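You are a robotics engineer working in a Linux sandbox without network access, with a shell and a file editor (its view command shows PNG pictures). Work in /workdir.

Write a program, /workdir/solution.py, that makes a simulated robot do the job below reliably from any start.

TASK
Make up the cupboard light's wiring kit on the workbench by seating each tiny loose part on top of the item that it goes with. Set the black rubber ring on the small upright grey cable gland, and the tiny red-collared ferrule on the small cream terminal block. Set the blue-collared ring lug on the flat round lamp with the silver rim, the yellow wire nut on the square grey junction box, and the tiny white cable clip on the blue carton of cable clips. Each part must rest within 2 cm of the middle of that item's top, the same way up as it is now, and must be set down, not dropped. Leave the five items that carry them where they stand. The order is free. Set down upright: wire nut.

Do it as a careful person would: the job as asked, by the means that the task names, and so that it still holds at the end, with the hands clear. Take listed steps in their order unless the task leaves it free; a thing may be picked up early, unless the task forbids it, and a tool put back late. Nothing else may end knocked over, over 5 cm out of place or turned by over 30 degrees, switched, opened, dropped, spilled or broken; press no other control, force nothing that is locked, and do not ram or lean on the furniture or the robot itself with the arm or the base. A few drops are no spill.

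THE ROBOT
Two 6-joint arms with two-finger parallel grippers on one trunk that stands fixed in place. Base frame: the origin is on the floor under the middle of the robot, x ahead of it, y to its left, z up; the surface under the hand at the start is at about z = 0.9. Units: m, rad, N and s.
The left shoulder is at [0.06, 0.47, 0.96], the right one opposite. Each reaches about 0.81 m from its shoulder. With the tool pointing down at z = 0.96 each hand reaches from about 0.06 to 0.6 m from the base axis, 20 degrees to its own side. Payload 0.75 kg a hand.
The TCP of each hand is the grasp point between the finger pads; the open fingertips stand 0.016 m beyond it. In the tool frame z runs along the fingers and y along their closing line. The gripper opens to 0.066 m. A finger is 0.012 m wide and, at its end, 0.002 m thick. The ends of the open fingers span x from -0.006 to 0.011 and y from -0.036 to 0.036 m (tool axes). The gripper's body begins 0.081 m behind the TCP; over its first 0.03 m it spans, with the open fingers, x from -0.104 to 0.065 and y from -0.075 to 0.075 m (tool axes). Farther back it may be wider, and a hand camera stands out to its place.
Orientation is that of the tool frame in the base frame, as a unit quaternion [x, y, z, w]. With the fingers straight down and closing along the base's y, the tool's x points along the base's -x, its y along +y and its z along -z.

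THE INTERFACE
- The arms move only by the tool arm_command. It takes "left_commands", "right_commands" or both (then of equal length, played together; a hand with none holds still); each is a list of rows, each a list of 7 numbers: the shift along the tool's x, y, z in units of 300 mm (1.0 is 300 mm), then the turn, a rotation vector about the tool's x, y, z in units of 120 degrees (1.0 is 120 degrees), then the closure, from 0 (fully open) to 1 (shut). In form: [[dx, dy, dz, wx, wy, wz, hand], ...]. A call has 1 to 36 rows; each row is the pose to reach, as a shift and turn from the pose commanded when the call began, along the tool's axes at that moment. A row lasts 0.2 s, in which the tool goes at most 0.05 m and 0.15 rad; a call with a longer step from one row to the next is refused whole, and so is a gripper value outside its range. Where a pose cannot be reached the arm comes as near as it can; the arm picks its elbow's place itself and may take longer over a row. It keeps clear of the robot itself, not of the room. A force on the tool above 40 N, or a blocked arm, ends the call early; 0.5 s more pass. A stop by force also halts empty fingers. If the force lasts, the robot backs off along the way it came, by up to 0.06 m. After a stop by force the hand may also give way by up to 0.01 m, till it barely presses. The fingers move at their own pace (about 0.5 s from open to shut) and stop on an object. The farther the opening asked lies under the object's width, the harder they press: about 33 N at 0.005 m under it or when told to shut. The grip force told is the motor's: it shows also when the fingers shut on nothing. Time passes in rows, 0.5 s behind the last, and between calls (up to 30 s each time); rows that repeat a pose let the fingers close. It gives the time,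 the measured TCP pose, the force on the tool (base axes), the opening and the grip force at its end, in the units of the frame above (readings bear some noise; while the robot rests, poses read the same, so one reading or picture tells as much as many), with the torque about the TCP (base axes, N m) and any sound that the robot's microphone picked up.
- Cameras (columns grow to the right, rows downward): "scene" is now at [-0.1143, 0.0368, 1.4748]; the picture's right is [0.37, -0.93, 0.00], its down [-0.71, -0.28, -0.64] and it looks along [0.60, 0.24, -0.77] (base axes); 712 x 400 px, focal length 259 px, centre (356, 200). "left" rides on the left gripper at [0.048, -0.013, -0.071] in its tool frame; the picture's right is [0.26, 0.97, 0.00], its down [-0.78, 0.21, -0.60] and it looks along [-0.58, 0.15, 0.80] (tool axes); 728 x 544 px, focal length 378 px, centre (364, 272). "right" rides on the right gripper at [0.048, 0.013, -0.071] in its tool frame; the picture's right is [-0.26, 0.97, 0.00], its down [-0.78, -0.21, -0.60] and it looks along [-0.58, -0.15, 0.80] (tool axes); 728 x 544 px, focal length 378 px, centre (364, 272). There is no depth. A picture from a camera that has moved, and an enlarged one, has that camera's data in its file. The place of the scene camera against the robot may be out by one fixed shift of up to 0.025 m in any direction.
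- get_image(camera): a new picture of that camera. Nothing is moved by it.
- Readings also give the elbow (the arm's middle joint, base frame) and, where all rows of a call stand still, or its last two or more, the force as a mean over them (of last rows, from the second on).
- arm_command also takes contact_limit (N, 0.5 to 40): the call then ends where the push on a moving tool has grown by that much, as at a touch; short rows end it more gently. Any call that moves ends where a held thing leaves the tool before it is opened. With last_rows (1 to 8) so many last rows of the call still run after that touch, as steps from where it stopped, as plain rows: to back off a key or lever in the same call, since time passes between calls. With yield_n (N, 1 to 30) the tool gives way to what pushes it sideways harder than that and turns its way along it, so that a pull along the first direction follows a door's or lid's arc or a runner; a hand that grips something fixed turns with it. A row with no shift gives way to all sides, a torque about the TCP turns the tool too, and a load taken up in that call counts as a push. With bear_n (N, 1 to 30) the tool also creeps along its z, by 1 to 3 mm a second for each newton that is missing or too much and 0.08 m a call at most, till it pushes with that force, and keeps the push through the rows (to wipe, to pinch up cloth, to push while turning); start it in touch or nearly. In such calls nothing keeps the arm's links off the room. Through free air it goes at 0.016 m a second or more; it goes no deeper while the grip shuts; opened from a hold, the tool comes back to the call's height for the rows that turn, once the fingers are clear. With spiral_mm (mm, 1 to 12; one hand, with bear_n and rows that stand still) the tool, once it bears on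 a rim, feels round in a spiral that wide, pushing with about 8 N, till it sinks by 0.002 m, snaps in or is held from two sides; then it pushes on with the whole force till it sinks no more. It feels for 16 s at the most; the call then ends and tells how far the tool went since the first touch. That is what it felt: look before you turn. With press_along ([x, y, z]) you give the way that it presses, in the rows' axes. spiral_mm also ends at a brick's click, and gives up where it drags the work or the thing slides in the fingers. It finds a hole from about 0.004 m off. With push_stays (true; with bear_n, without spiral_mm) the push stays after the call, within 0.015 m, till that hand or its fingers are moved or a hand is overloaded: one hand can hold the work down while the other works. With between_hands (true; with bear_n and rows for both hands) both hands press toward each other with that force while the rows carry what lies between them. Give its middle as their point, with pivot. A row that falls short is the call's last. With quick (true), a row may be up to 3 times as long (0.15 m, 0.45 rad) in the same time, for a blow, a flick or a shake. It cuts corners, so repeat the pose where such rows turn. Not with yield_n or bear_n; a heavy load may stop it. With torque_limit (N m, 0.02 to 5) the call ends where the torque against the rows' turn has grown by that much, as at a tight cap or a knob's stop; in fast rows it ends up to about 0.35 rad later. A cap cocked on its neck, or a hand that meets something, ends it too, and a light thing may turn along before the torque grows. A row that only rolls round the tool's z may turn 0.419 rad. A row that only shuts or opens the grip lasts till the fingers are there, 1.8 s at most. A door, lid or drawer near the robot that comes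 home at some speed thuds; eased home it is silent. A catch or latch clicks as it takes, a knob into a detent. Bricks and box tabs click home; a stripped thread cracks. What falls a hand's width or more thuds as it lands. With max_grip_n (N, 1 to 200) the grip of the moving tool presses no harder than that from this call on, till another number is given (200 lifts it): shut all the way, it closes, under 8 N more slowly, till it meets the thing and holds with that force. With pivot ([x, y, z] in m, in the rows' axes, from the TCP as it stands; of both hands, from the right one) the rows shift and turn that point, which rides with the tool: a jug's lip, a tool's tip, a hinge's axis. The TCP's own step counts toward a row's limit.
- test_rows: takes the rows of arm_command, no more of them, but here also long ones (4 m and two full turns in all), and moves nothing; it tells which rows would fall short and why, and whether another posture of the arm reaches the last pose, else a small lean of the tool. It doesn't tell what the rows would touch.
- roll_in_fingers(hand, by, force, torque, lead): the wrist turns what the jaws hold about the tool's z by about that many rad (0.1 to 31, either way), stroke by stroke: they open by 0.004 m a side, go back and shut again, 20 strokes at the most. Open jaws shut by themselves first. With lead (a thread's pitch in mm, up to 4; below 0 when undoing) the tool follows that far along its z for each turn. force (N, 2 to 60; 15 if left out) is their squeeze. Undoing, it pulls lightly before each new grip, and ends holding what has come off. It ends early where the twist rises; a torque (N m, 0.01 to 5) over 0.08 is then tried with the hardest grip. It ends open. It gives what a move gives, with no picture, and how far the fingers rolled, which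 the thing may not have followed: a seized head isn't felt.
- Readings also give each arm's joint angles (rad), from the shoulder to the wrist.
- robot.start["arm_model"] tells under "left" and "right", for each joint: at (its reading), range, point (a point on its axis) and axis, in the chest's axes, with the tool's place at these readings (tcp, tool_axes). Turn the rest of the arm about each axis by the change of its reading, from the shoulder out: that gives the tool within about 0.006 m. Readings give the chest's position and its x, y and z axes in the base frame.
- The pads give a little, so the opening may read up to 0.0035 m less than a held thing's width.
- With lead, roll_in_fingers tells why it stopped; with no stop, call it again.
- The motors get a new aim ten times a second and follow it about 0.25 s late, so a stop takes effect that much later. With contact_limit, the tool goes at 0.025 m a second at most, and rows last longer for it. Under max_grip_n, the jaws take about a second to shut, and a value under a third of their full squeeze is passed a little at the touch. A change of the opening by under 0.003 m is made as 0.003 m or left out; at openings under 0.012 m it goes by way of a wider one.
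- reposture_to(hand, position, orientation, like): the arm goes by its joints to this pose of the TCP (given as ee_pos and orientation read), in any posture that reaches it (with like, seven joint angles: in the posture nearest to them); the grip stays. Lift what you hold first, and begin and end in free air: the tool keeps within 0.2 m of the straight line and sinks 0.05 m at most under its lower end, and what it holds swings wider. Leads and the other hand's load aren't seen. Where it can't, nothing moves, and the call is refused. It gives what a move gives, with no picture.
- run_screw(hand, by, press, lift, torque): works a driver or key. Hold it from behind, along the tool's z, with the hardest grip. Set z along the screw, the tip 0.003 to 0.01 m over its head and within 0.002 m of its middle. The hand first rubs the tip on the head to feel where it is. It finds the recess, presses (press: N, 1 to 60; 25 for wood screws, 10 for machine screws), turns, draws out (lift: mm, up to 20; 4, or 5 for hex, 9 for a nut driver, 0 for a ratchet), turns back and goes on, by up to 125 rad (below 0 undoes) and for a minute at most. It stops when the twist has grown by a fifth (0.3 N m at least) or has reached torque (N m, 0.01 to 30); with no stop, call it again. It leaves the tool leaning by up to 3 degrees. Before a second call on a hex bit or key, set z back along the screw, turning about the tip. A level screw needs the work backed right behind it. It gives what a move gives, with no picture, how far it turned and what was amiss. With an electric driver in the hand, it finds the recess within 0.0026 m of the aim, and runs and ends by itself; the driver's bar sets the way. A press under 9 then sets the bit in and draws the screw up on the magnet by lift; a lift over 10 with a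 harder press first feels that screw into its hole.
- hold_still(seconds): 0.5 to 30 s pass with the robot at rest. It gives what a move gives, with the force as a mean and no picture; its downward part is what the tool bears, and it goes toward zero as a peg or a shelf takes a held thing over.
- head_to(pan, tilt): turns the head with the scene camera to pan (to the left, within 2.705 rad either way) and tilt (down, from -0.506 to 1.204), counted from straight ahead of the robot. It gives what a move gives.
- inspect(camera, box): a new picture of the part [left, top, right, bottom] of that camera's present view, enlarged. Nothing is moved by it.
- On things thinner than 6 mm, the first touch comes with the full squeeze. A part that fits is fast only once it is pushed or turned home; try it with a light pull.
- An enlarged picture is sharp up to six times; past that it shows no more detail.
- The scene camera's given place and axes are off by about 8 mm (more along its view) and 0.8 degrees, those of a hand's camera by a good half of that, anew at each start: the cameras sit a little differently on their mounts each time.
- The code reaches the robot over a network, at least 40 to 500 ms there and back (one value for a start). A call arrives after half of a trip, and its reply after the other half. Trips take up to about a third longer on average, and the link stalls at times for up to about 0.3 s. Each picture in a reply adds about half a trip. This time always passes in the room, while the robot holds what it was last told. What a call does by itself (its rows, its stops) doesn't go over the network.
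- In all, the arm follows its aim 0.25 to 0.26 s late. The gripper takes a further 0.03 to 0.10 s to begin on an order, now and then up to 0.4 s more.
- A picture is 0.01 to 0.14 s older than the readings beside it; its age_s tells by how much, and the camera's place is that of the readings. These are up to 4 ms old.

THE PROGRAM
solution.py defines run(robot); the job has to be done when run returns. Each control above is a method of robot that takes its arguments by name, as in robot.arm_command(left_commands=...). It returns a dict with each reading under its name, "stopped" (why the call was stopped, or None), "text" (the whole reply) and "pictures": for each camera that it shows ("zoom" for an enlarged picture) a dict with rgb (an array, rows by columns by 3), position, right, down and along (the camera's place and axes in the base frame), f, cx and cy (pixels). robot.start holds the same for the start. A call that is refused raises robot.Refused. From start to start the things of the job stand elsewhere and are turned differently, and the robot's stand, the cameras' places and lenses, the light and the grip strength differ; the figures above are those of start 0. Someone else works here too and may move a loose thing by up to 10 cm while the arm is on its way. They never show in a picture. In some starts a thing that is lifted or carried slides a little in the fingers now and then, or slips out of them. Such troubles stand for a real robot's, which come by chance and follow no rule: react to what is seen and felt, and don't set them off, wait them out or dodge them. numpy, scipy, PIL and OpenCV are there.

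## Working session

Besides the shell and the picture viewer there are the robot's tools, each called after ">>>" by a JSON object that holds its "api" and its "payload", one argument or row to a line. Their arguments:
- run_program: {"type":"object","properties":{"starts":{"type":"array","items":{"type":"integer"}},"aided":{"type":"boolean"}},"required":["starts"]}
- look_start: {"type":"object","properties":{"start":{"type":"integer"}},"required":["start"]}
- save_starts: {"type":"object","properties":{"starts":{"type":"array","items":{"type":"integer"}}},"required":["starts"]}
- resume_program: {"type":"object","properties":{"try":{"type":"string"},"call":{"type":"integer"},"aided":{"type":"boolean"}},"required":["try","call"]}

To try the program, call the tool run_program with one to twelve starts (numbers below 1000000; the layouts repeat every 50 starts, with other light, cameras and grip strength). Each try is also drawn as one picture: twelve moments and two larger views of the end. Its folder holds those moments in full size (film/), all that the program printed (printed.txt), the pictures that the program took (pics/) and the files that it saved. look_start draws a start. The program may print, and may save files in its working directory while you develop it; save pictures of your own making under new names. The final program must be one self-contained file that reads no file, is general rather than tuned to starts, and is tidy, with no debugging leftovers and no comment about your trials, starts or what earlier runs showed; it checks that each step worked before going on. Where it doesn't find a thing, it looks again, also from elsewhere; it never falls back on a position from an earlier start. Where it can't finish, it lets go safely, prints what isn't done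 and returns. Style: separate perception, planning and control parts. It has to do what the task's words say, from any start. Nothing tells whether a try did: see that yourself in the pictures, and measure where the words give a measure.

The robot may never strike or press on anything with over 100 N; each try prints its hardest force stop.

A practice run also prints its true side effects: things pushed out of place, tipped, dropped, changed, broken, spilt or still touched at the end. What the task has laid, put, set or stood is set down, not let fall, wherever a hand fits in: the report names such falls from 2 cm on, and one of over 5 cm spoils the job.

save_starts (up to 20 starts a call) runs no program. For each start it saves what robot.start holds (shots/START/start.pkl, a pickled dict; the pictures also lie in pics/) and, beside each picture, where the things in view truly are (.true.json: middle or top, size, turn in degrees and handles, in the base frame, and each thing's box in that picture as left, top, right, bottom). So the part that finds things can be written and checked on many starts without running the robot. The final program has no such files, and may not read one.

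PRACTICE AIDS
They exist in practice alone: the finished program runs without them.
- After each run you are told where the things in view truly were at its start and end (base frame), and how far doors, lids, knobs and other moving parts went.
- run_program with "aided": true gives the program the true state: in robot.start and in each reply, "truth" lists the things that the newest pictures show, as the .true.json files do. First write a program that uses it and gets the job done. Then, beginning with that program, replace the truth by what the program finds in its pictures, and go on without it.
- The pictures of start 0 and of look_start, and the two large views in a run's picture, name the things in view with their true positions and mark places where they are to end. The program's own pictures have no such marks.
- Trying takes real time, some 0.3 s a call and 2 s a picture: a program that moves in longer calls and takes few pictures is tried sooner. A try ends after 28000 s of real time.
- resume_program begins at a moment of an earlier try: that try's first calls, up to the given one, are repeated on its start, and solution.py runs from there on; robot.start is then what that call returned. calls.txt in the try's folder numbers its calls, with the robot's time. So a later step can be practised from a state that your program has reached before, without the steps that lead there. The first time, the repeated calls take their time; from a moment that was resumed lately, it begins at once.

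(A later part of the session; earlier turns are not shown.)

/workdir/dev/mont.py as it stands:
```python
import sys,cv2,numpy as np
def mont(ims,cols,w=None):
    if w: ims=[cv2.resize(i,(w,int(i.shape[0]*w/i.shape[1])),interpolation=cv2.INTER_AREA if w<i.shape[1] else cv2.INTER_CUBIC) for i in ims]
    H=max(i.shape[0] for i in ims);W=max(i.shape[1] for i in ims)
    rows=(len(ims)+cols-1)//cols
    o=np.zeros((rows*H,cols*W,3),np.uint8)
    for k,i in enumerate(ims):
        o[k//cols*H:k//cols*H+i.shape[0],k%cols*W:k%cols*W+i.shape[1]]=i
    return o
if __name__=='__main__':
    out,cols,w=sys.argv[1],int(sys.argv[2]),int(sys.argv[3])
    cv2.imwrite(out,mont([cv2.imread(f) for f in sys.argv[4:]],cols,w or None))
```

View /tmp/m1.png

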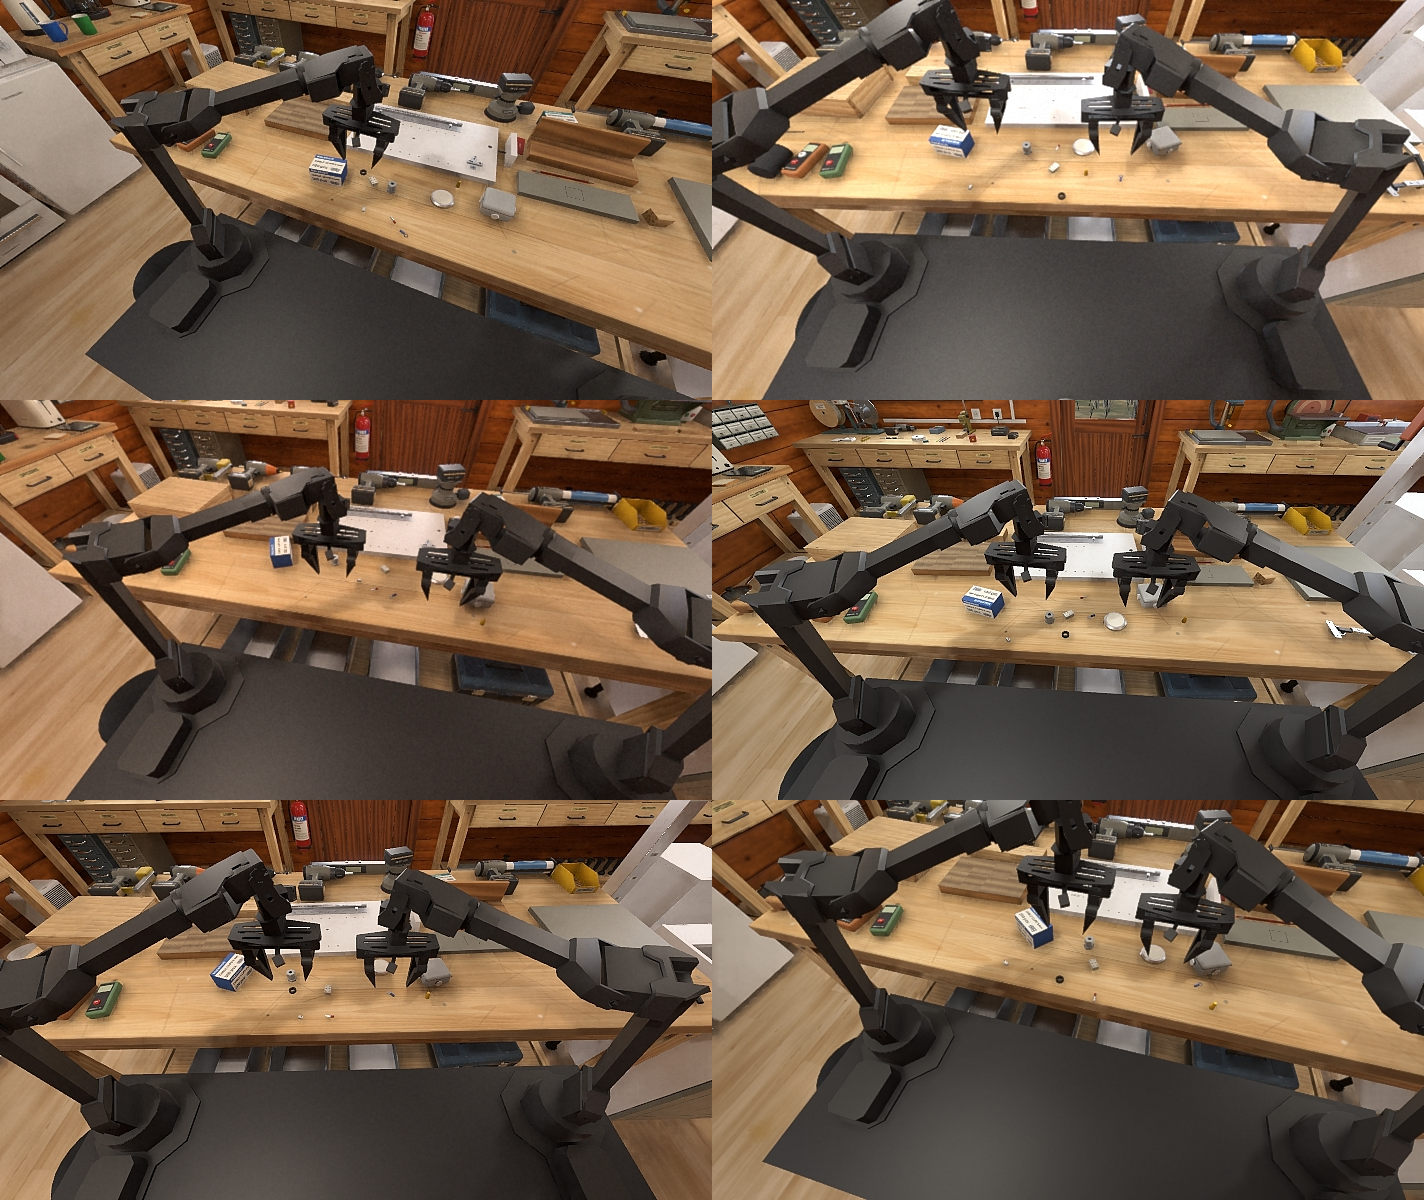

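View /tmp/m2.png

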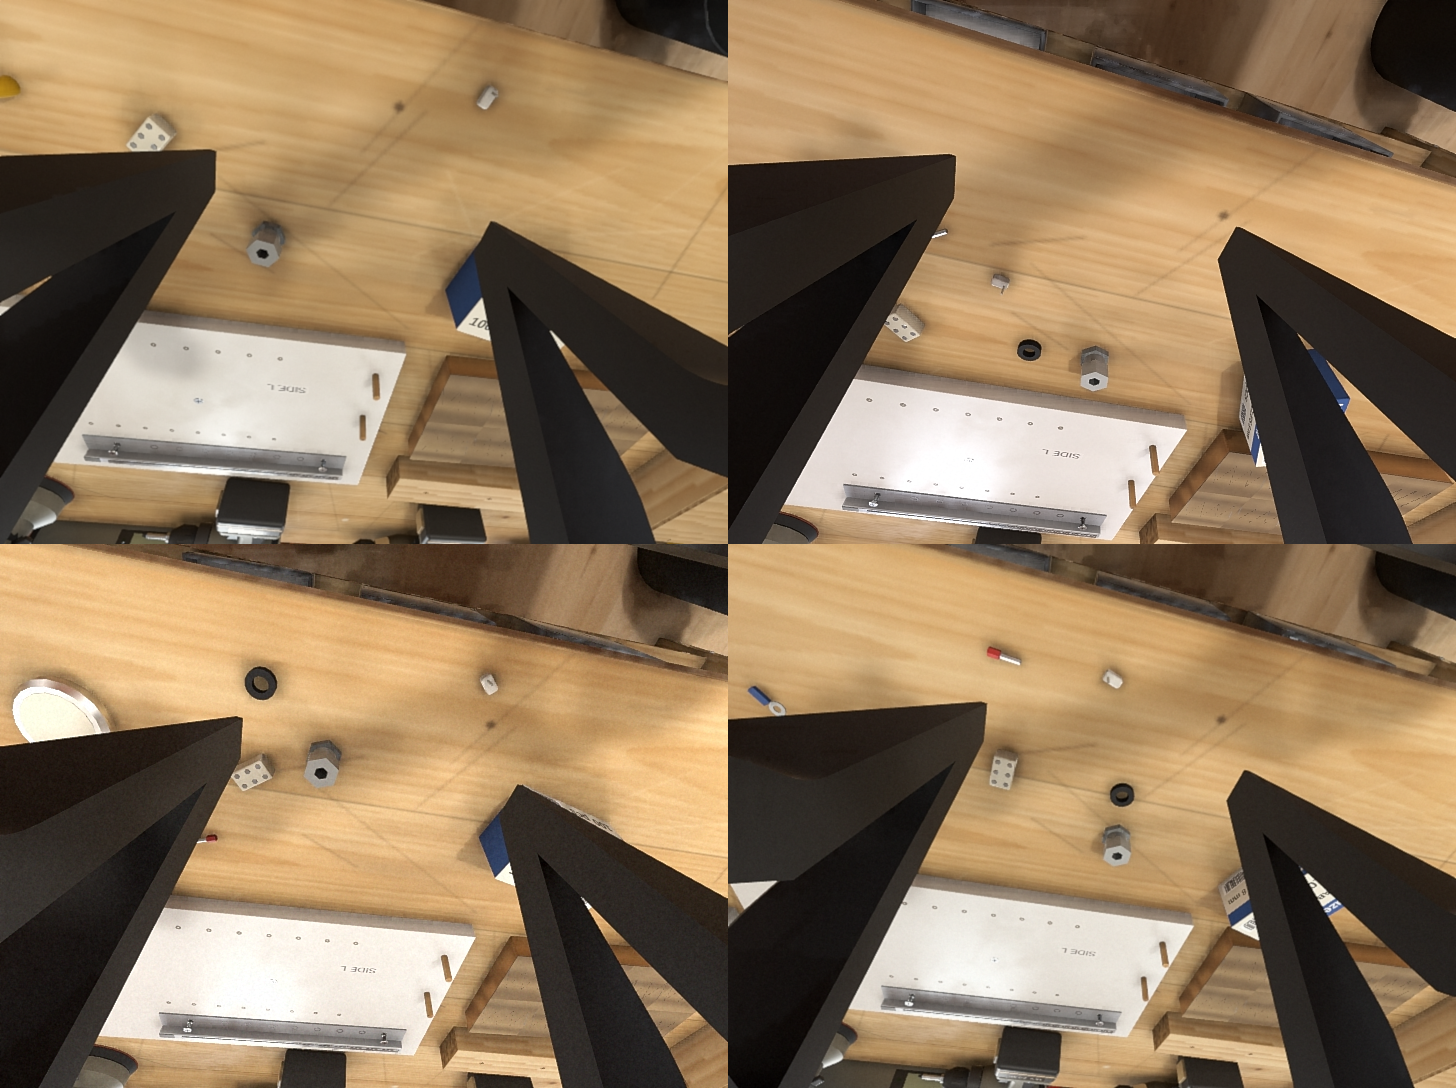

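```bash
cd /workdir; cat > dev/mount.py <<'E'
import json,pickle,sys,glob,numpy as np,cv2
from scipy.spatial.transform import Rotation as Ro
np.set_printoptions(precision=4,suppress=True,linewidth=200)
for s in range(20):
    d=pickle.load(open(f'shots/{s}/start.pkl','rb'))
    for h in ('left','right'):
        p=d['pictures'][h]
        R=Ro.from_quat(d[h+'_orientation']).as_matrix(); t=np.array(d[h+'_ee_pos'])
        C=np.array([p['right'],p['down'],p['along']]).T
        Cp=R.T@(p['position']-t); CR=R.T@C
        # residuals
        th=json.load(open(f'shots/{s}/pics/000_{h}.true.json'))['things']
        res=[]
        for x in th:
            if 'box' in x and x['name'] in('grommet','six millimetre cable clip','wire nut','ring lug','three way terminal strip','cable gland'):
                v=C.T@(np.array(x['centre'])-p['position']); uv=p['f']*v[:2]/v[2]+[p['cx'],p['cy']]
                b=x['box']; res.append(np.round(np.array([(b[0]+b[2])/2,(b[1]+b[3])/2])-uv).astype(int).tolist())
        print(s,h,Cp,CR[:,2],CR[:,0],res)
E
python3 dev/mount.py
```

```text
0 left [ 0.0479 -0.0145 -0.0712] [-0.5753  0.1529  0.8035] [ 0.2555  0.9667 -0.0009] [[-8, -6], [-7, -5], [-10, -6], [-10, -8]]
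0 right [ 0.0483  0.0118 -0.07  ] [-0.5777 -0.1522  0.8019] [-0.256   0.9666 -0.0009] []
1 left [ 0.0484 -0.0138 -0.0708] [-0.5763  0.1536  0.8026] [ 0.2548  0.967  -0.002 ] [[7, 7], [-4, -4], [2, 0], [2, -16]]
1 right [ 0.0483  0.0123 -0.0701] [-0.577  -0.1531  0.8023] [-0.2573  0.9663 -0.0005] [[24, 9], [23, 8], [34, 9]]
2 left [ 0.0495 -0.0117 -0.0712] [-0.5751  0.1539  0.8034] [ 0.2562  0.9667 -0.0016] [[8, 4], [8, 7], [9, 9], [9, 8]]
2 right [ 0.0485  0.0129 -0.0696] [-0.5754 -0.1539  0.8032] [-0.2568  0.9665  0.0013] []
3 left [ 0.0497 -0.0126 -0.0712] [-0.5767  0.1519  0.8027] [0.2568 0.9665 0.0017] [[14, 12], [8, 11], [14, 8], [15, -6]]
3 right [ 0.0485  0.0128 -0.0698] [-0.5769 -0.1544  0.8021] [-0.2553  0.9669  0.0025] [[-53, 1], [-51, 1], [-59, -4]]
4 left [ 0.0466 -0.0133 -0.071 ] [-0.576   0.1528  0.8031] [ 0.2555  0.9668 -0.0006] [[29, 2], [20, -3], [19, -4], [19, -5], [19, -5]]
4 right [ 0.0475  0.0122 -0.0701] [-0.5767 -0.1541  0.8024] [-0.2566  0.9665  0.0011] [[-6, 5]]
5 left [ 0.047  -0.013  -0.0712] [-0.5781  0.1537  0.8013] [ 0.2564  0.9665 -0.0004] [[8, 14], [10, 12], [11, 14], [20, 9]]
5 right [ 0.0475  0.0124 -0.0703] [-0.5781 -0.1533  0.8015] [-0.2559  0.9667  0.0003] [[20, 11], [18, 5], [25, -8], [32, -19]]
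6 left [ 0.0479 -0.0109 -0.0711] [-0.5768  0.154   0.8022] [ 0.2563  0.9667 -0.0013] [[-36, -10], [-23, 4], [-36, -19], [-15, -16], [-29, -31]]
6 right [ 0.0483  0.0137 -0.0697] [-0.5782 -0.1531  0.8013] [-0.2571  0.9664 -0.0007] [[6, 13], [-1, -1]]
7 left [ 0.0499 -0.0128 -0.0708] [-0.5773  0.1514  0.8024] [0.2554 0.9668 0.0014] [[3, -17], [5, -4], [-2, -19], [6, 2]]
7 right [ 0.0488  0.0129 -0.0698] [-0.5762 -0.1553  0.8024] [-0.2572  0.9664  0.0024] [[8, -15], [5, -8]]
8 left [ 0.0485 -0.0112 -0.0712] [-0.5769  0.1528  0.8024] [ 0.2552  0.9668 -0.0007] [[13, 30], [10, 25], [11, 29]]
8 right [ 0.048   0.0137 -0.07  ] [-0.5763 -0.1554  0.8023] [-0.2583  0.966   0.0015] [[-20, 14], [-65, 10]]
9 left [ 0.047  -0.0115 -0.0711] [-0.5761  0.1516  0.8032] [0.2546 0.9671 0.0002] [[6, -1], [7, -7], [-2, 13], [1, -7]]
9 right [ 0.0474  0.0134 -0.0701] [-0.5761 -0.1545  0.8026] [-0.2571  0.9665  0.0015] [[2, -15]]
10 left [ 0.0483 -0.0142 -0.0712] [-0.5775  0.1516  0.8022] [0.2547 0.967  0.0007] [[3, -13], [4, -8], [6, -13], [5, -6]]
10 right [ 0.0481  0.0122 -0.07  ] [-0.5769 -0.1535  0.8022] [-0.256   0.9667  0.0008] [[-5, -3], [-13, -2]]
11 left [ 0.0463 -0.013  -0.071 ] [-0.5769  0.1537  0.8022] [ 0.2547  0.9671 -0.002 ] [[-9, -14], [-8, -18], [-10, -15], [-6, -12]]
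11 right [ 0.0472  0.0126 -0.0698] [-0.5767 -0.153   0.8025] [-0.256   0.9667  0.0002] [[1, 12], [1, 12], [-4, 4], [5, 8]]
12 left [ 0.0467 -0.0123 -0.0711] [-0.5772  0.1529  0.8021] [ 0.2559  0.9667 -0.    ] [[5, -15], [5, -10], [4, -13], [5, -11], [6, -10]]
12 right [ 0.0476  0.013  -0.0699] [-0.5764 -0.1532  0.8027] [-0.2557  0.9667  0.0009] [[12, -14], [19, -18]]
13 left [ 0.0478 -0.011  -0.0711] [-0.5769  0.1503  0.8028] [0.2541 0.9671 0.0015] [[-6, 16], [4, 11], [-8, 15]]
13 right [ 0.0482  0.0133 -0.07  ] [-0.577  -0.1556  0.8017] [-0.2578  0.9661  0.002 ] [[13, -19], [12, -14], [8, -4]]
14 left [ 0.0473 -0.0144 -0.0709] [-0.5777  0.1527  0.8018] [0.2572 0.9664 0.0012] [[-2, -36], [9, -22], [9, -19], [11, -18], [13, -18]]
14 right [ 0.0479  0.0119 -0.0695] [-0.5768 -0.1537  0.8022] [-0.256   0.9666  0.0011] [[-10, -12], [-12, -12], [-33, -15]]
15 left [ 0.0494 -0.012  -0.0707] [-0.5782  0.156   0.8009] [ 0.2585  0.966  -0.0017] [[-22, -45], [-15, -17], [-14, -23], [-17, -18], [-18, -17]]
15 right [ 0.0487  0.013  -0.0698] [-0.5785 -0.1514  0.8016] [-0.2546  0.9671 -0.0011] []
16 left [ 0.0419 -0.0112 -0.0638] [-0.5767  0.1532  0.8025] [ 0.2563  0.9666 -0.0003] [[31, -3], [19, 2], [22, -4], [14, 8]]
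16 right [ 0.0475  0.0129 -0.07  ] [-0.5771 -0.1539  0.802 ] [-0.256   0.9667  0.0012] []
17 left [ 0.0466 -0.0138 -0.0712] [-0.5751  0.1516  0.8038] [0.2556 0.9667 0.0006] [[17, -5], [1, -17], [4, -15], [3, -16]]
17 right [ 0.0475  0.0127 -0.0698] [-0.5764 -0.153   0.8026] [-0.257   0.9665 -0.0003] [[-5, -13], [-7, -6]]
18 left [ 0.0492 -0.0119 -0.0709] [-0.5762  0.1548  0.8026] [ 0.2565  0.9665 -0.0021] [[-5, 4], [5, 10], [0, 4], [-2, 5], [-1, 3]]
18 right [ 0.0486  0.0134 -0.07  ] [-0.5766 -0.1541  0.8024] [-0.2566  0.9665  0.0011] [[17, -14], [27, 0], [11, 2]]
19 left [ 0.0485 -0.0141 -0.0708] [-0.5755  0.1528  0.8034] [0.2577 0.9662 0.0009] [[11, -4], [17, -4], [15, -7], [10, 2]]
19 right [ 0.0481  0.0122 -0.0699] [-0.5763 -0.1527  0.8028] [-0.2557  0.9668  0.0004] [[0, -1]]
```

```bash
cd /workdir; cat > dev/base.py <<'E'
import numpy as np, cv2, pickle, os, sys, time
from scipy.spatial.transform import Rotation as Ro
np.set_printoptions(precision=4,suppress=True,linewidth=200)
DOWN=np.diag([-1.,1,-1])
def Rz(a): return Ro.from_rotvec([0,0,a]).as_matrix()
LOG=[]
class Arm:
    def __init__(s,robot,hand):
        s.robot,s.hand=robot,hand; s.take(robot.start); s.cp,s.cR=s.p.copy(),s.R.copy(); s.grip=0.
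    def take(s,r):
        s.r=r; s.p=np.array(r[s.hand+'_ee_pos']); s.R=Ro.from_quat(r[s.hand+'_orientation']).as_matrix()
    def go(s,p,R=None,grip=None,step=0.04,hold=0,tag='',**kw):
        R=s.cR if R is None else R
        g=s.grip if grip is None else grip
        d=s.cR.T@(np.array(p)-s.cp); w=Ro.from_matrix(s.cR.T@R).as_rotvec()
        n=max(1,int(np.ceil(np.linalg.norm(d)/step)),int(np.ceil(np.linalg.norm(w)/0.12)))
        rows=[list(d*k/n/0.3)+list(w*k/n/np.radians(120))+[g] for k in range(1,n+1)]
        rows+= [rows[-1]]*hold
        r=s.robot.arm_command(**{s.hand+'_commands':[[float(x) for x in row] for row in rows]},**kw)
        s.cp,s.cR,s.grip=np.array(p,float),R,g; s.take(r)
        print(tag,s.hand,'cmd',s.cp,'err mm',(s.p-s.cp)*1e3,'rot deg',np.degrees(Ro.from_matrix(s.R@s.cR.T).as_rotvec()),'F',r[s.hand+'_contact_force'],'op',r[s.hand+'_opening'],r['stopped'],list(r.get('pictures',{})),'t',r['t'])
        LOG.append(dict(kind='move',tag=tag,hand=s.hand,cp=s.cp,cR=s.cR,r=r))
        return r
    def pic(s,tag='',box=None):
        r=s.robot.get_image(camera=s.hand) if box is None else s.robot.inspect(camera=s.hand,box=box)
        LOG.append(dict(kind='pic',tag=tag,hand=s.hand,r=r,last=s.r,box=box))
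        return r
def dump():
    pickle.dump(LOG,open('log.pkl','wb'))
E
cat dev/base.py > solution.py; cat >> solution.py <<'E'
def run(robot):
    print(os.getcwd(), [x for x in dir(robot) if not x.startswith('_')])
    print(robot.start['truth'])
    LOG.append(dict(kind='start',r=robot.start))
    T={t['name']:t for t in robot.start['truth']}
    L,Rr=Arm(robot,'left'),Arm(robot,'right')
    first=True
    for arm,names in ((L,['cable clip box','six millimetre cable clip','cable gland','grommet','three way terminal strip','wire ferrule']),(Rr,['cupboard downlight','ring lug','wire nut','surface junction box'])):
        for n in names:
            if n not in T: continue
            c=np.array(T[n]['centre']); top=T[n]['foot_top_z'][1]
            r=arm.go([c[0],c[1],1.03],DOWN,tag=n)
            if first: print(r['text'],r.keys())
            arm.go([c[0],c[1],top+0.05],DOWN,tag=n)
            r=arm.pic(n)
            if first: print(r['text'],r.keys())
            r=arm.pic(n,[264,70,464,270])
            if first: print(r['text'],r.keys(),{k:(v if k!='rgb' else v.shape) for k,v in r['pictures']['zoom'].items()})
            first=False
            arm.go([c[0],c[1],1.03],DOWN,tag=n)
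        for g in (0.3,0.6,0.8,1.0):
            arm.go(arm.cp,grip=g,tag='grip'); arm.pic('grip')
        arm.go([0.3,0.3 if arm is L else -0.3,1.1],DOWN,grip=0)
    dump()
E
```

```text
(no output)
```

>>> {"api": "run_program", "payload": {
  "starts": [5],
  "aided": true
}}

```text
start 5: the program ran to its end; ended at 48 s after 68 calls; force stops 0; side effects: none; picture: runs/002_start5/film.png
truly, at the start (base frame, m): wire nut middle [0.309, -0.233, 0.911], turned -161.0 degrees; surface junction box middle [0.453, -0.221, 0.92], turned 115.0 degrees; ring lug middle [0.372, -0.202, 0.903], turned -50.0 degrees; cupboard downlight middle [0.446, -0.08, 0.906], turned -124.0 degrees; wire ferrule middle [0.271, 0.048, 0.903], turned 180.0 degrees; three way terminal strip middle [0.364, 0.071, 0.907], turned 35.0 degrees; grommet middle [0.295, 0.146, 0.903], turned 167.0 degrees; cable gland middle [0.433, 0.099, 0.915], turned -174.0 degrees; six millimetre cable clip middle [0.31, 0.3, 0.904], turned 63.0 degrees; cable clip box middle [0.439, 0.261, 0.927], turned -131.0 degrees; hinge plate screw middle [0.637, -0.132, 0.928], turned to 0.0 degrees (shut 0.0, open 1080.0); front panel dowel middle [0.584, 0.272, 0.931], slid to 0.0 (shut 0.0, open 0.01); misplaced screw middle [0.669, 0.079, 0.917], turned to 1080.0 degrees (shut 0.0, open 1080.0)
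truly, at the end (base frame, m): wire nut middle [0.309, -0.233, 0.911], turned -161.0 degrees; surface junction box middle [0.453, -0.221, 0.92], turned 115.0 degrees; ring lug middle [0.372, -0.202, 0.903], turned -50.0 degrees; cupboard downlight middle [0.446, -0.08, 0.906], turned -124.0 degrees; wire ferrule middle [0.271, 0.048, 0.903], turned 180.0 degrees; three way terminal strip middle [0.364, 0.071, 0.907], turned 35.0 degrees; grommet middle [0.295, 0.146, 0.903], turned 167.0 degrees; cable gland middle [0.433, 0.099, 0.915], turned -174.0 degrees; cable clip box middle [0.439, 0.261, 0.927], turned -131.0 degrees; plinth strip middle [0.6, -0.42, 0.908], turned -88.0 degrees; oak worktop offcut middle [0.64, 0.49, 0.914], turned -88.0 degrees; pencil middle [0.68, -0.4, 0.904], turned -87.0 degrees; moisture meter middle [0.377, 0.701, 0.913], turned -78.0 degrees
truly, parts that move: hinge plate screw turns from 0 (shut) to 1080 (open) degrees: 0 at the start, 0 to 0 on the way, 0 at the end; front panel dowel slides from 0 (shut) to 10 (open) mm: 0 at the start, 0 to 0 on the way, 0 at the end; misplaced screw turns from 0 (shut) to 1080 (open) degrees: 1080 at the start, 1080 to 1080 on the way, 1080 at the end; middle panel dowel slides from 0 (shut) to 10 (open) mm: 0 at the start, 0 to 0 on the way, 0 at the end; front runner screw turns from 0 (shut) to 1080 (open) degrees: 0 at the start, 0 to 0 on the way, 0 at the end; front runner screw thread slides from 0 (shut) to 9 (open) mm: 0 at the start, 0 to 0 on the way, 0 at the end; back runner screw turns from 0 (shut) to 1080 (open) degrees: 0 at the start, 0 to 0 on the way, 0 at the end; back runner screw thread slides from 0 (shut) to 9 (open) mm: 0 at the start, 0 to 0 on the way, 0 at the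 end
 1.03 ] err mm [-12.8  -1.8   3.3] rot deg [-0.3438  0.3438 -0.3438] F [-8.9, -8.4, -2.8] op 0.0659 None [] t 29.8
cupboard downlight right cmd [ 0.446 -0.08   0.962] err mm [-10.1   0.8  -9.6] rot deg [-1.0313  1.1458 -0.2292] F [23.5, 24.7, 4.9] op 0.0659 None [] t 30.9
cupboard downlight right cmd [ 0.446 -0.08   1.03 ] err mm [-11.2  -1.1   7.4] rot deg [ 0.573  -0.3438 -0.2292] F [-11.4, -11.6, -3.6] op 0.0659 None [] t 32.2
ring lug right cmd [ 0.372 -0.202  1.03 ] err mm [-7.3  3.7 -1.6] rot deg [-0.2292  0.4584 -0.1146] F [12.9, 12.6, 5.1] op 0.0659 None [] t 33.7
ring lug right cmd [ 0.372 -0.202  0.956] err mm [-12.4  -0.5  10.1] rot deg [ 0.6875 -0.4584 -0.1146] F [2.2, 2.3, 5.5] op 0.0659 None [] t 34.7
ring lug right cmd [ 0.372 -0.202  1.03 ] err mm [-14.6  -2.9  -9.7] rot deg [-0.8021  1.2604 -0.1146] F [-0.8, 0.8, -7.6] op 0.0659 None [] t 35.9
wire nut right cmd [ 0.309 -0.233  1.03 ] err mm [-9.4  0.1 -0.7] rot deg [-0.3438  0.573  -0.1146] F [11.3, 10.4, 5.7] op 0.0659 None [] t 36.9
wire nut right cmd [ 0.309 -0.233  0.972] err mm [-12.5   0.   10.4] rot deg [ 0.9167 -0.5729 -0.1146] F [2.4, 1.3, 6.3] op 0.0659 None [] t 37.9
wire nut right cmd [ 0.309 -0.233  1.03 ] err mm [-13.   -0.5  -4.7] rot deg [-0.6875  1.0313 -0.1146] F [0.9, -1.1, -8.6] op 0.0659 None [] t 39.0
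surface junction box right cmd [ 0.453 -0.221  1.03 ] err mm [-15.7  -0.5   5.2] rot deg [ 0.3438  0.     -0.2292] F [-17.3, -10.3, -9.0] op 0.0659 None [] t 40.4
surface junction box right cmd [ 0.453 -0.221  0.99 ] err mm [-12.6   1.3   9.6] rot deg [ 0.6875 -0.4584 -0.2292] F [3.7, 3.3, 7.0] op 0.0659 None [] t 41.4
surface junction box right cmd [ 0.453 -0.221  1.03 ] err mm [-13.8   0.4   2.9] rot deg [ 0.3438  0.2292 -0.2292] F [-17.7, -9.9, -8.6] op 0.0659 None [] t 42.6
grip right cmd [ 0.453 -0.221  1.03 ] err mm [-13.8   0.4   3.5] rot deg [ 0.3438  0.1146 -0.2292] F [-14.6, -8.7, -7.7] op 0.046 None [] t 43.5
grip right cmd [ 0.453 -0.221  1.03 ] err mm [-13.6   0.4   3.7] rot deg [ 0.3438  0.1146 -0.2292] F [-15.7, -9.4, -8.3] op 0.026 None [] t 44.6
grip right cmd [ 0.453 -0.221  1.03 ] err mm [-13.5   0.5   3.8] rot deg [ 0.3438  0.1146 -0.2292] F [-2.6, -1.4, 1.0] op 0.0129 None [] t 45.5
grip right cmd [ 0.453 -0.221  1.03 ] err mm [-13.5   0.5   3.7] rot deg [ 0.4584  0.1146 -0.2292] F [-2.6, -1.0, 0.0] op 0.0 None [] t 46.6
 right cmd [ 0.3 -0.3  1.1] err mm [-7.7  3.3  1.6] rot deg [ 0.4584  0.3438 -0.2292] F [10.5, 5.6, 5.9] op 0.0659 None [] t 48.3
```

```bash
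cd /workdir; ls runs/002_start5 runs/002_start5/*/ | head -120; cat runs/002_start5/printed.txt | cut -c1-900
```

```text
runs/002_start5:
calls.txt
film
film.png
log.pkl
pics
printed.txt
solution.py

runs/002_start5/film/:
00_0s.png
01_5s.png
02_10s.png
03_10s.png
04_16s.png
05_22s.png
06_28s.png
07_34s.png
08_39s.png
09_39s.png
10_45s.png
11_48s.png

runs/002_start5/pics/:
000_left.json
000_left.png
000_right.json
000_right.png
000_scene.json
000_scene.png
003_left.json
003_left.png
004_zoom.json
004_zoom.png
009_left.json
009_left.png
010_zoom.json
010_zoom.png
015_left.json
015_left.png
016_zoom.json
016_zoom.png
020_left.json
020_left.png
021_zoom.json
021_zoom.png
026_left.json
026_left.png
027_zoom.json
027_zoom.png
031_left.json
031_left.png
032_zoom.json
032_zoom.png
036_left.json
036_left.png
038_left.json
038_left.png
040_left.json
040_left.png
042_left.json
042_left.png
047_right.json
047_right.png
048_zoom.json
048_zoom.png
053_right.json
053_right.png
054_zoom.json
054_zoom.png
058_right.json
058_right.png
059_zoom.json
059_zoom.png
064_right.json
064_right.png
065_zoom.json
065_zoom.png
068_right.json
068_right.png
071_right.json
071_right.png
073_right.json
073_right.png
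075_right.json
075_right.png
/workdir/runs/002_start5 ['Refused', 'start']
[{'name': 'wire nut', 'centre': [0.309, -0.233, 0.911], 'size': [0.013, 0.013, 0.022], 'yaw': -161.0, 'tilt': 0, 'foot_top_z': [0.9, 0.922]}, {'name': 'surface junction box', 'centre': [0.453, -0.221, 0.92], 'size': [0.08, 0.08, 0.04], 'yaw': 115.0, 'tilt': 0, 'foot_top_z': [0.9, 0.94]}, {'name': 'ring lug', 'centre': [0.372, -0.202, 0.903], 'size': [0.026, 0.011, 0.006], 'yaw': -50.0, 'tilt': 0, 'foot_top_z': [0.9, 0.906]}, {'name': 'cupboard downlight', 'centre': [0.446, -0.08, 0.906], 'size': [0.068, 0.068, 0.012], 'yaw': -124.0, 'tilt': 0, 'foot_top_z': [0.9, 0.912]}, {'name': 'wire ferrule', 'centre': [0.271, 0.048, 0.903], 'size': [0.009, 0.007, 0.006], 'yaw': 180.0, 'tilt': 0, 'foot_top_z': [0.9, 0.906]}, {'name': 'three way terminal strip', 'centre': [0.364, 0.071, 0.907], 'size': [0.03, 0.018, 0.014], 'yaw': 35.0, 'tilt': 0, 'foot_top_z': [0.9, 0.914]}, {'name': 'grommet', 'cent
cable clip box left cmd [0.439 0.261 1.03 ] err mm [-1.4  2.7  3.8] rot deg [-0.1146  0.2292  0.    ] F [-11.1, 5.0, -2.8] op 0.0659 None [] t 2.0
t: 2.0
left_ee_pos: [0.4376, 0.2637, 1.0338]
left_orientation: [0.0, 1.0, -0.001, -0.002]
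left_contact_force: [-11.1, 5.0, -2.8]
left_ft_torque: [0.29, 0.34, 0.03]
left_opening: 0.0659
left_finger_force: 0.0
left_joint angles: [0.499, 0.246, 0.0, 1.335, 0.003, 1.564, 0.497]
left_elbow: [0.1751, 0.407, 1.2358]
right_ee_pos: [0.2807, -0.0736, 1.0797]
right_orientation: [-0.001, 1.0, -0.005, -0.004]
right_contact_force: [5.3, 10.4, 7.8]
right_ft_torque: [-0.29, 0.16, 0.04]
right_opening: 0.0659
right_finger_force: 0.0
right_joint angles: [1.063, 0.363, 0.0, 1.005, 0.0, 1.785, 1.061]
right_elbow: [0.1389, -0.3281, 1.2189]
left joints allow a turn about the tool's z of: [3.491, -2.443]
chest position: [0.0, -0.0002, 0.96]
chest axes: [[1.0, 0.0, 0.0], [0.0, 1.0, 0.0], [0.0, 0.0, 1.0]]
head pan, tilt: [0.255, 0.974] dict_keys(['stopped', 'text', 't', 'left_ee_pos', 'left_orientation', 'left_contact_force', 'left_ft_torque', 'left_opening', 'left_finger_force', 'left_joint angles', 'left_elbow', 'right_ee_pos', 'right_orientation', 'right_contact_force', 'right_ft_torque', 'right_opening', 'right_finger_force', 'right_joint angles', 'right_elbow', "left joints allow a turn about the tool's z of", 'chest position', 'chest axes', 'head pan, tilt', 'truth', 'pictures'])
cable clip box left cmd [0.439 0.261 1.005] err mm [1.  1.6 6.6] rot deg [-0.573  -0.2292  0.    ] F [1.6, 0.0, 5.5] op 0.0659 None [] t 2.8
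taken dict_keys(['stopped', 'text', 'taken', 'truth', 'pictures'])
2.72 times; it has an f, cx and cy of its own dict_keys(['stopped', 'text', '2.72 times; it has an f, cx and cy of its own', 'truth', 'pictures']) {'position': array([0.3929, 0.2502, 1.0817]), 'right': array([-0.2573,  0.9663, -0.0118]), 'down': array([0.7729, 0.2131, 0.5976]), 'along': array([ 0.5801,  0.1447, -0.8017]), 'f': 1029.5, 'cx': 364.0, 'cy': 549.4, 'age_s': 0.045, 'rgb': (544, 728, 3)}
cable clip box left cmd [0.439 0.261 1.03 ] err mm [ 0.   2.  -1.1] rot deg [-0.3438  0.3438  0.    ] F [-11.5, 7.6, -6.4] op 0.0659 None [] t 3.8
six millimetre cable clip left cmd [0.31 0.3  1.03] err mm [ 4.2  0.7 -3.7] rot deg [0.2292 1.0313 0.    ] F [11.5, -7.4, 4.4] op 0.0659 None [] t 5.2
six millimetre cable clip left cmd [0.31  0.3   0.958] err mm [1.3 2.  6.9] rot deg [-0.6875 -0.3438  0.1146] F [0.9, 1.1, 6.4] op 0.0659 None [] t 6.2
six millimetre cable clip left cmd [0.31 0.3  1.03] err mm [ 0.7  1.9 -7.8] rot deg [ 0.2292  1.2605 -0.1146] F [2.4, -0.9, -7.6] op 0.0659 None [] t 7.4
cable gland left cmd [0.433 0.099 1.03 ] err mm [ 0.8 -0.1  2.6] rot deg [-0.3438  0.1146 -0.1146] F [-20.0, 20.4, -10.9] op 0.0659 None [] t 9.3
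cable gland left cmd [0.433 0.099 0.98 ] err mm [  0.9  -0.2 -17.1] rot deg [1.2603 1.9478 0.    ] F [23.3, -21.9, 3.9] op 0.0659 None [] t 10.3
cable gland left cmd [0.433 0.099 1.03 ] err mm [-0.3  1.  -4.7] rot deg [ 0.2292  0.6875 -0.1146] F [-12.3, 12.6, -8.7] op 0.0659 None [] t 11.5
grommet left cmd [0.295 0.146 1.03 ] err mm [ 3.  -0.6 -7. ] rot deg [0.9167 1.0313 0.    ] F [11.4, -14.5, 4.2] op 0.0659 None [] t 12.8
grommet left cmd [0.295 0.146 0.957] err mm [ 1.3  1.1 10.2] rot deg [-0.6875 -0.2292  0.    ] F [1.1, 0.0, 5.5] op 0.0659 None [] t 13.8
grommet left cmd [0.295 0.146 1.03 ] err mm [  0.5   1.1 -13.8] rot deg [1.1458 1.1458 0.    ] F [0.8, -1.1, -9.2] op 0.0659 None [] t 15.0
three way terminal strip left cmd [0.364 0.071 1.03 ] err mm [-2.   2.3  3.1] rot deg [-0.3438  0.      0.    ] F [-14.0, 18.9, -9.1] op 0.0659 None [] t 16.3
three way terminal strip left cmd [0.364 0.071 0.964] err mm [ 0.5 -0.3  8. ] rot deg [-0.4584 -0.1146  0.    ] F [0.6, -3.0, 5.7] op 0.0659 None [] t 17.2
three way terminal strip left cmd [0.364 0.071 1.03 ] err mm [-0.2  0.5  2.6] rot deg [-0.3438  0.      0.    ] F [-14.2, 18.9, -8.1] op 0.0659 None [] t 18.5
wire ferrule left cmd [0.271 0.048 1.03 ] err mm [ 23.6  11.3 -13.8] rot deg [2.7509 0.2292 4.6994] F [22.5, -9.6, 3.3] op 0.0659 None [] t 19.6
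wire ferrule left cmd [0.271 0.048 0.956] err mm [ 2.5 -0.5  6.6] rot deg [-0.1146 -0.2292  0.2292] F [1.7, -4.9, 5.0] op 0.0659 None [] t 20.6
wire ferrule left cmd [0.271 0.048 1.03 ] err mm [  3.4   5.8 -15.7] rot deg [2.5206 0.5729 0.5729] F [-8.6, 22.7, -18.5] op 0.0659 None [] t 21.8
grip left cmd [0.271 0.048 1.03 ] err mm [  4.3   6.3 -13.1] rot deg [2.7496 0.4583 0.5728] F [-8.3, 25.7, -19.3] op 0.046 None [] t 22.8
grip left cmd [0.271 0.048 1.03 ] err mm [  4.3   6.4 -12.3] rot deg [2.7496 0.4583 0.6874] F [-9.9, 25.2, -19.0] op 0.026 None [] t 23.9
grip left cmd [0.271 0.048 1.03 ] err mm [  4.5   6.3 -12.1] rot deg [2.6351 0.4583 0.6874] F [-7.3, 21.8, -14.7] op 0.0129 None [] t 25.0
grip left cmd [0.271 0.048 1.03 ] err mm [  4.6   6.2 -11.9] rot deg [2.6351 0.4583 0.6874] F [-1.7, 11.2, -10.6] op 0.0 None [] t 26.0
 left cmd [0.3 0.3 1.1] err mm [ 5.5 -2.3 -4.3] rot deg [-0.1146  0.4584 -0.2292] F [11.4, -7.9, 4.7] op 0.0659 None [] t 28.1
cupboard downlight right cmd [ 0.446 -0.08   1.03 ] err mm [-12.8  -1.8   3.3] rot deg [-0.3438  0.3438 -0.3438] F [-8.9, -8.4, -2.8] op 0.0659 None [] t 29.8
cupboard downlight right cmd [ 0.446 -0.08   0.962] err mm [-10.1   0.8  -9.6] rot deg [-1.0313  1.1458 -0.2292] F [23.5, 24.7, 4.9] op 0.0659 None [] t 30.9
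cupboard downlight right cmd [ 0.446 -0.08   1.03 ] err mm [-11.2  -1.1   7.4] rot deg [ 0.573  -0.3438 -0.2292] F [-11.4, -11.6, -3.6] op 0.0659 None [] t 32.2
ring lug right cmd [ 0.372 -0.202  1.03 ] err mm [-7.3  3.7 -1.6] rot deg [-0.2292  0.4584 -0.1146] F [12.9, 12.6, 5.1] op 0.0659 None [] t 33.7
ring lug right cmd [ 0.372 -0.202  0.956] err mm [-12.4  -0.5  10.1] rot deg [ 0.6875 -0.4584 -0.1146] F [2.2, 2.3, 5.5] op 0.0659 None [] t 34.7
ring lug right cmd [ 0.372 -0.202  1.03 ] err mm [-14.6  -2.9  -9.7] rot deg [-0.8021  1.2604 -0.1146] F [-0.8, 0.8, -7.6] op 0.0659 None [] t 35.9
wire nut right cmd [ 0.309 -0.233  1.03 ] err mm [-9.4  0.1 -0.7] rot deg [-0.3438  0.573  -0.1146] F [11.3, 10.4, 5.7] op 0.0659 None [] t 36.9
wire nut right cmd [ 0.309 -0.233  0.972] err mm [-12.5   0.   10.4] rot deg [ 0.9167 -0.5729 -0.1146] F [2.4, 1.3, 6.3] op 0.0659 None [] t 37.9
wire nut right cmd [ 0.309 -0.233  1.03 ] err mm [-13.   -0.5  -4.7] rot deg [-0.6875  1.0313 -0.1146] F [0.9, -1.1, -8.6] op 0.0659 None [] t 39.0
surface junction box right cmd [ 0.453 -0.221  1.03 ] err mm [-15.7  -0.5   5.2] rot deg [ 0.3438  0.     -0.2292] F [-17.3, -10.3, -9.0] op 0.0659 None [] t 40.4
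surface junction box right cmd [ 0.453 -0.221  0.99 ] err mm [-12.6   1.3   9.6] rot deg [ 0.6875 -0.4584 -0.2292] F [3.7, 3.3, 7.0] op 0.0659 None [] t 41.4
surface junction box right cmd [ 0.453 -0.221  1.03 ] err mm [-13.8   0.4   2.9] rot deg [ 0.3438  0.2292 -0.2292] F [-17.7, -9.9, -8.6] op 0.0659 None [] t 42.6
grip right cmd [ 0.453 -0.221  1.03 ] err mm [-13.8   0.4   3.5] rot deg [ 0.3438  0.1146 -0.2292] F [-14.6, -8.7, -7.7] op 0.046 None [] t 43.5
grip right cmd [ 0.453 -0.221  1.03 ] err mm [-13.6   0.4   3.7] rot deg [ 0.3438  0.1146 -0.2292] F [-15.7, -9.4, -8.3] op 0.026 None [] t 44.6
grip right cmd [ 0.453 -0.221  1.03 ] err mm [-13.5   0.5   3.8] rot deg [ 0.3438  0.1146 -0.2292] F [-2.6, -1.4, 1.0] op 0.0129 None [] t 45.5
grip right cmd [ 0.453 -0.221  1.03 ] err mm [-13.5   0.5   3.7] rot deg [ 0.4584  0.1146 -0.2292] F [-2.6, -1.0, 0.0] op 0.0 None [] t 46.6
 right cmd [ 0.3 -0.3  1.1] err mm [-7.7  3.3  1.6] rot deg [ 0.4584  0.3438 -0.2292] F [10.5, 5.6, 5.9] op 0.0659 None [] t 48.3
```

View /workdir/runs/002_start5/film.png

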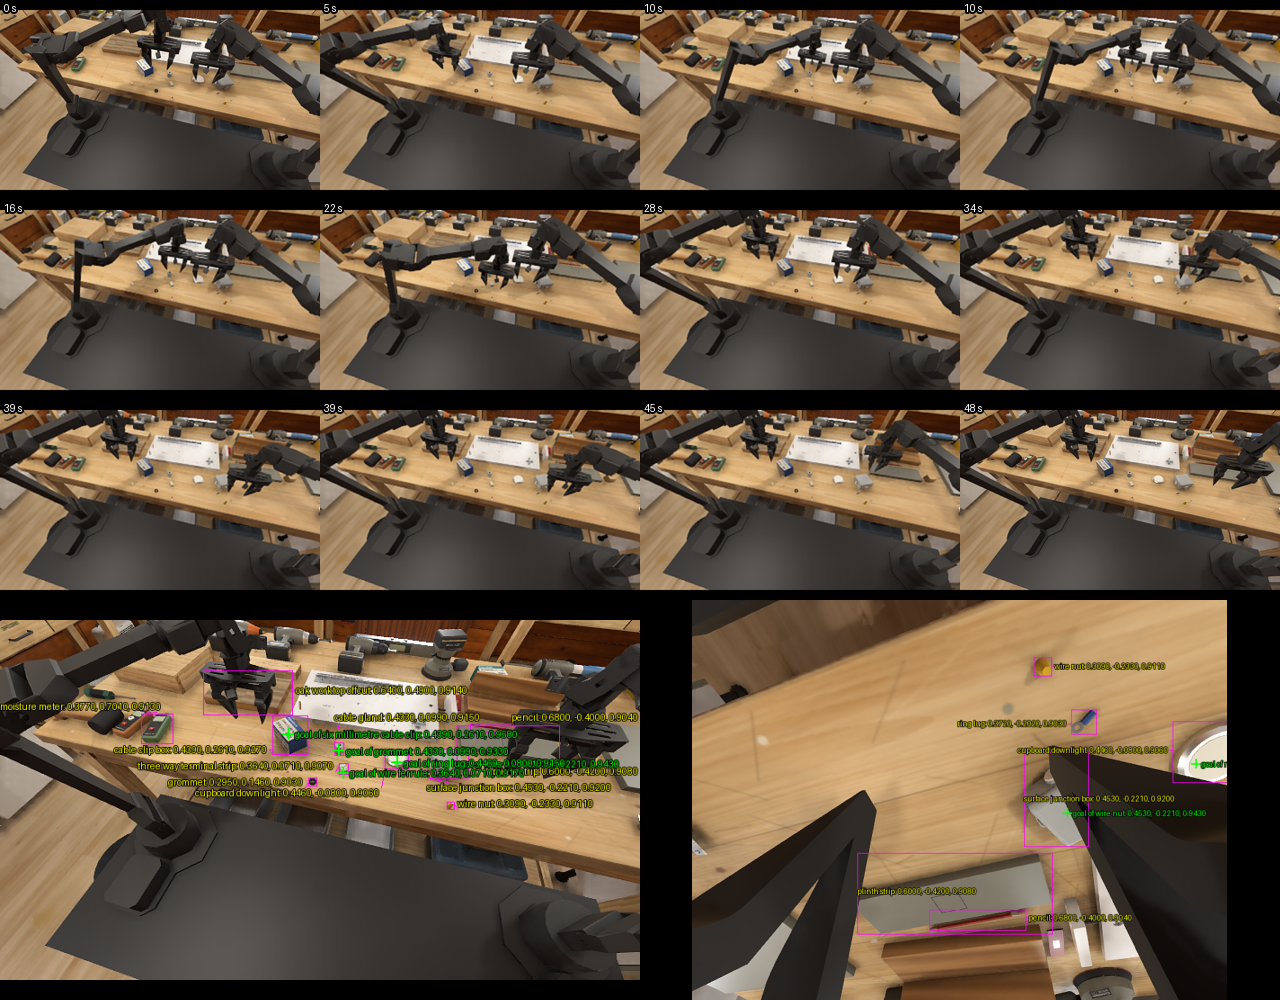

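```bash
cd /workdir/runs/002_start5/pics; python3 ../../../dev/mont.py /tmp/m1.png 3 600 004_zoom.png 010_zoom.png 016_zoom.png 021_zoom.png 027_zoom.png 032_zoom.png 048_zoom.png 054_zoom.png 059_zoom.png;  python3 ../../../dev/mont.py /tmp/m2.png 3 600 003_left.png 009_left.png 015_left.png 020_left.png 026_left.png 031_left.png 047_right.png 053_right.png 064_right.png; python3 ../../../dev/mont.py /tmp/m3.png 3 600 036_left.png 040_left.png 042_left.png 068_right.png 073_right.png 075_right.png
```

```text
(no output)
```

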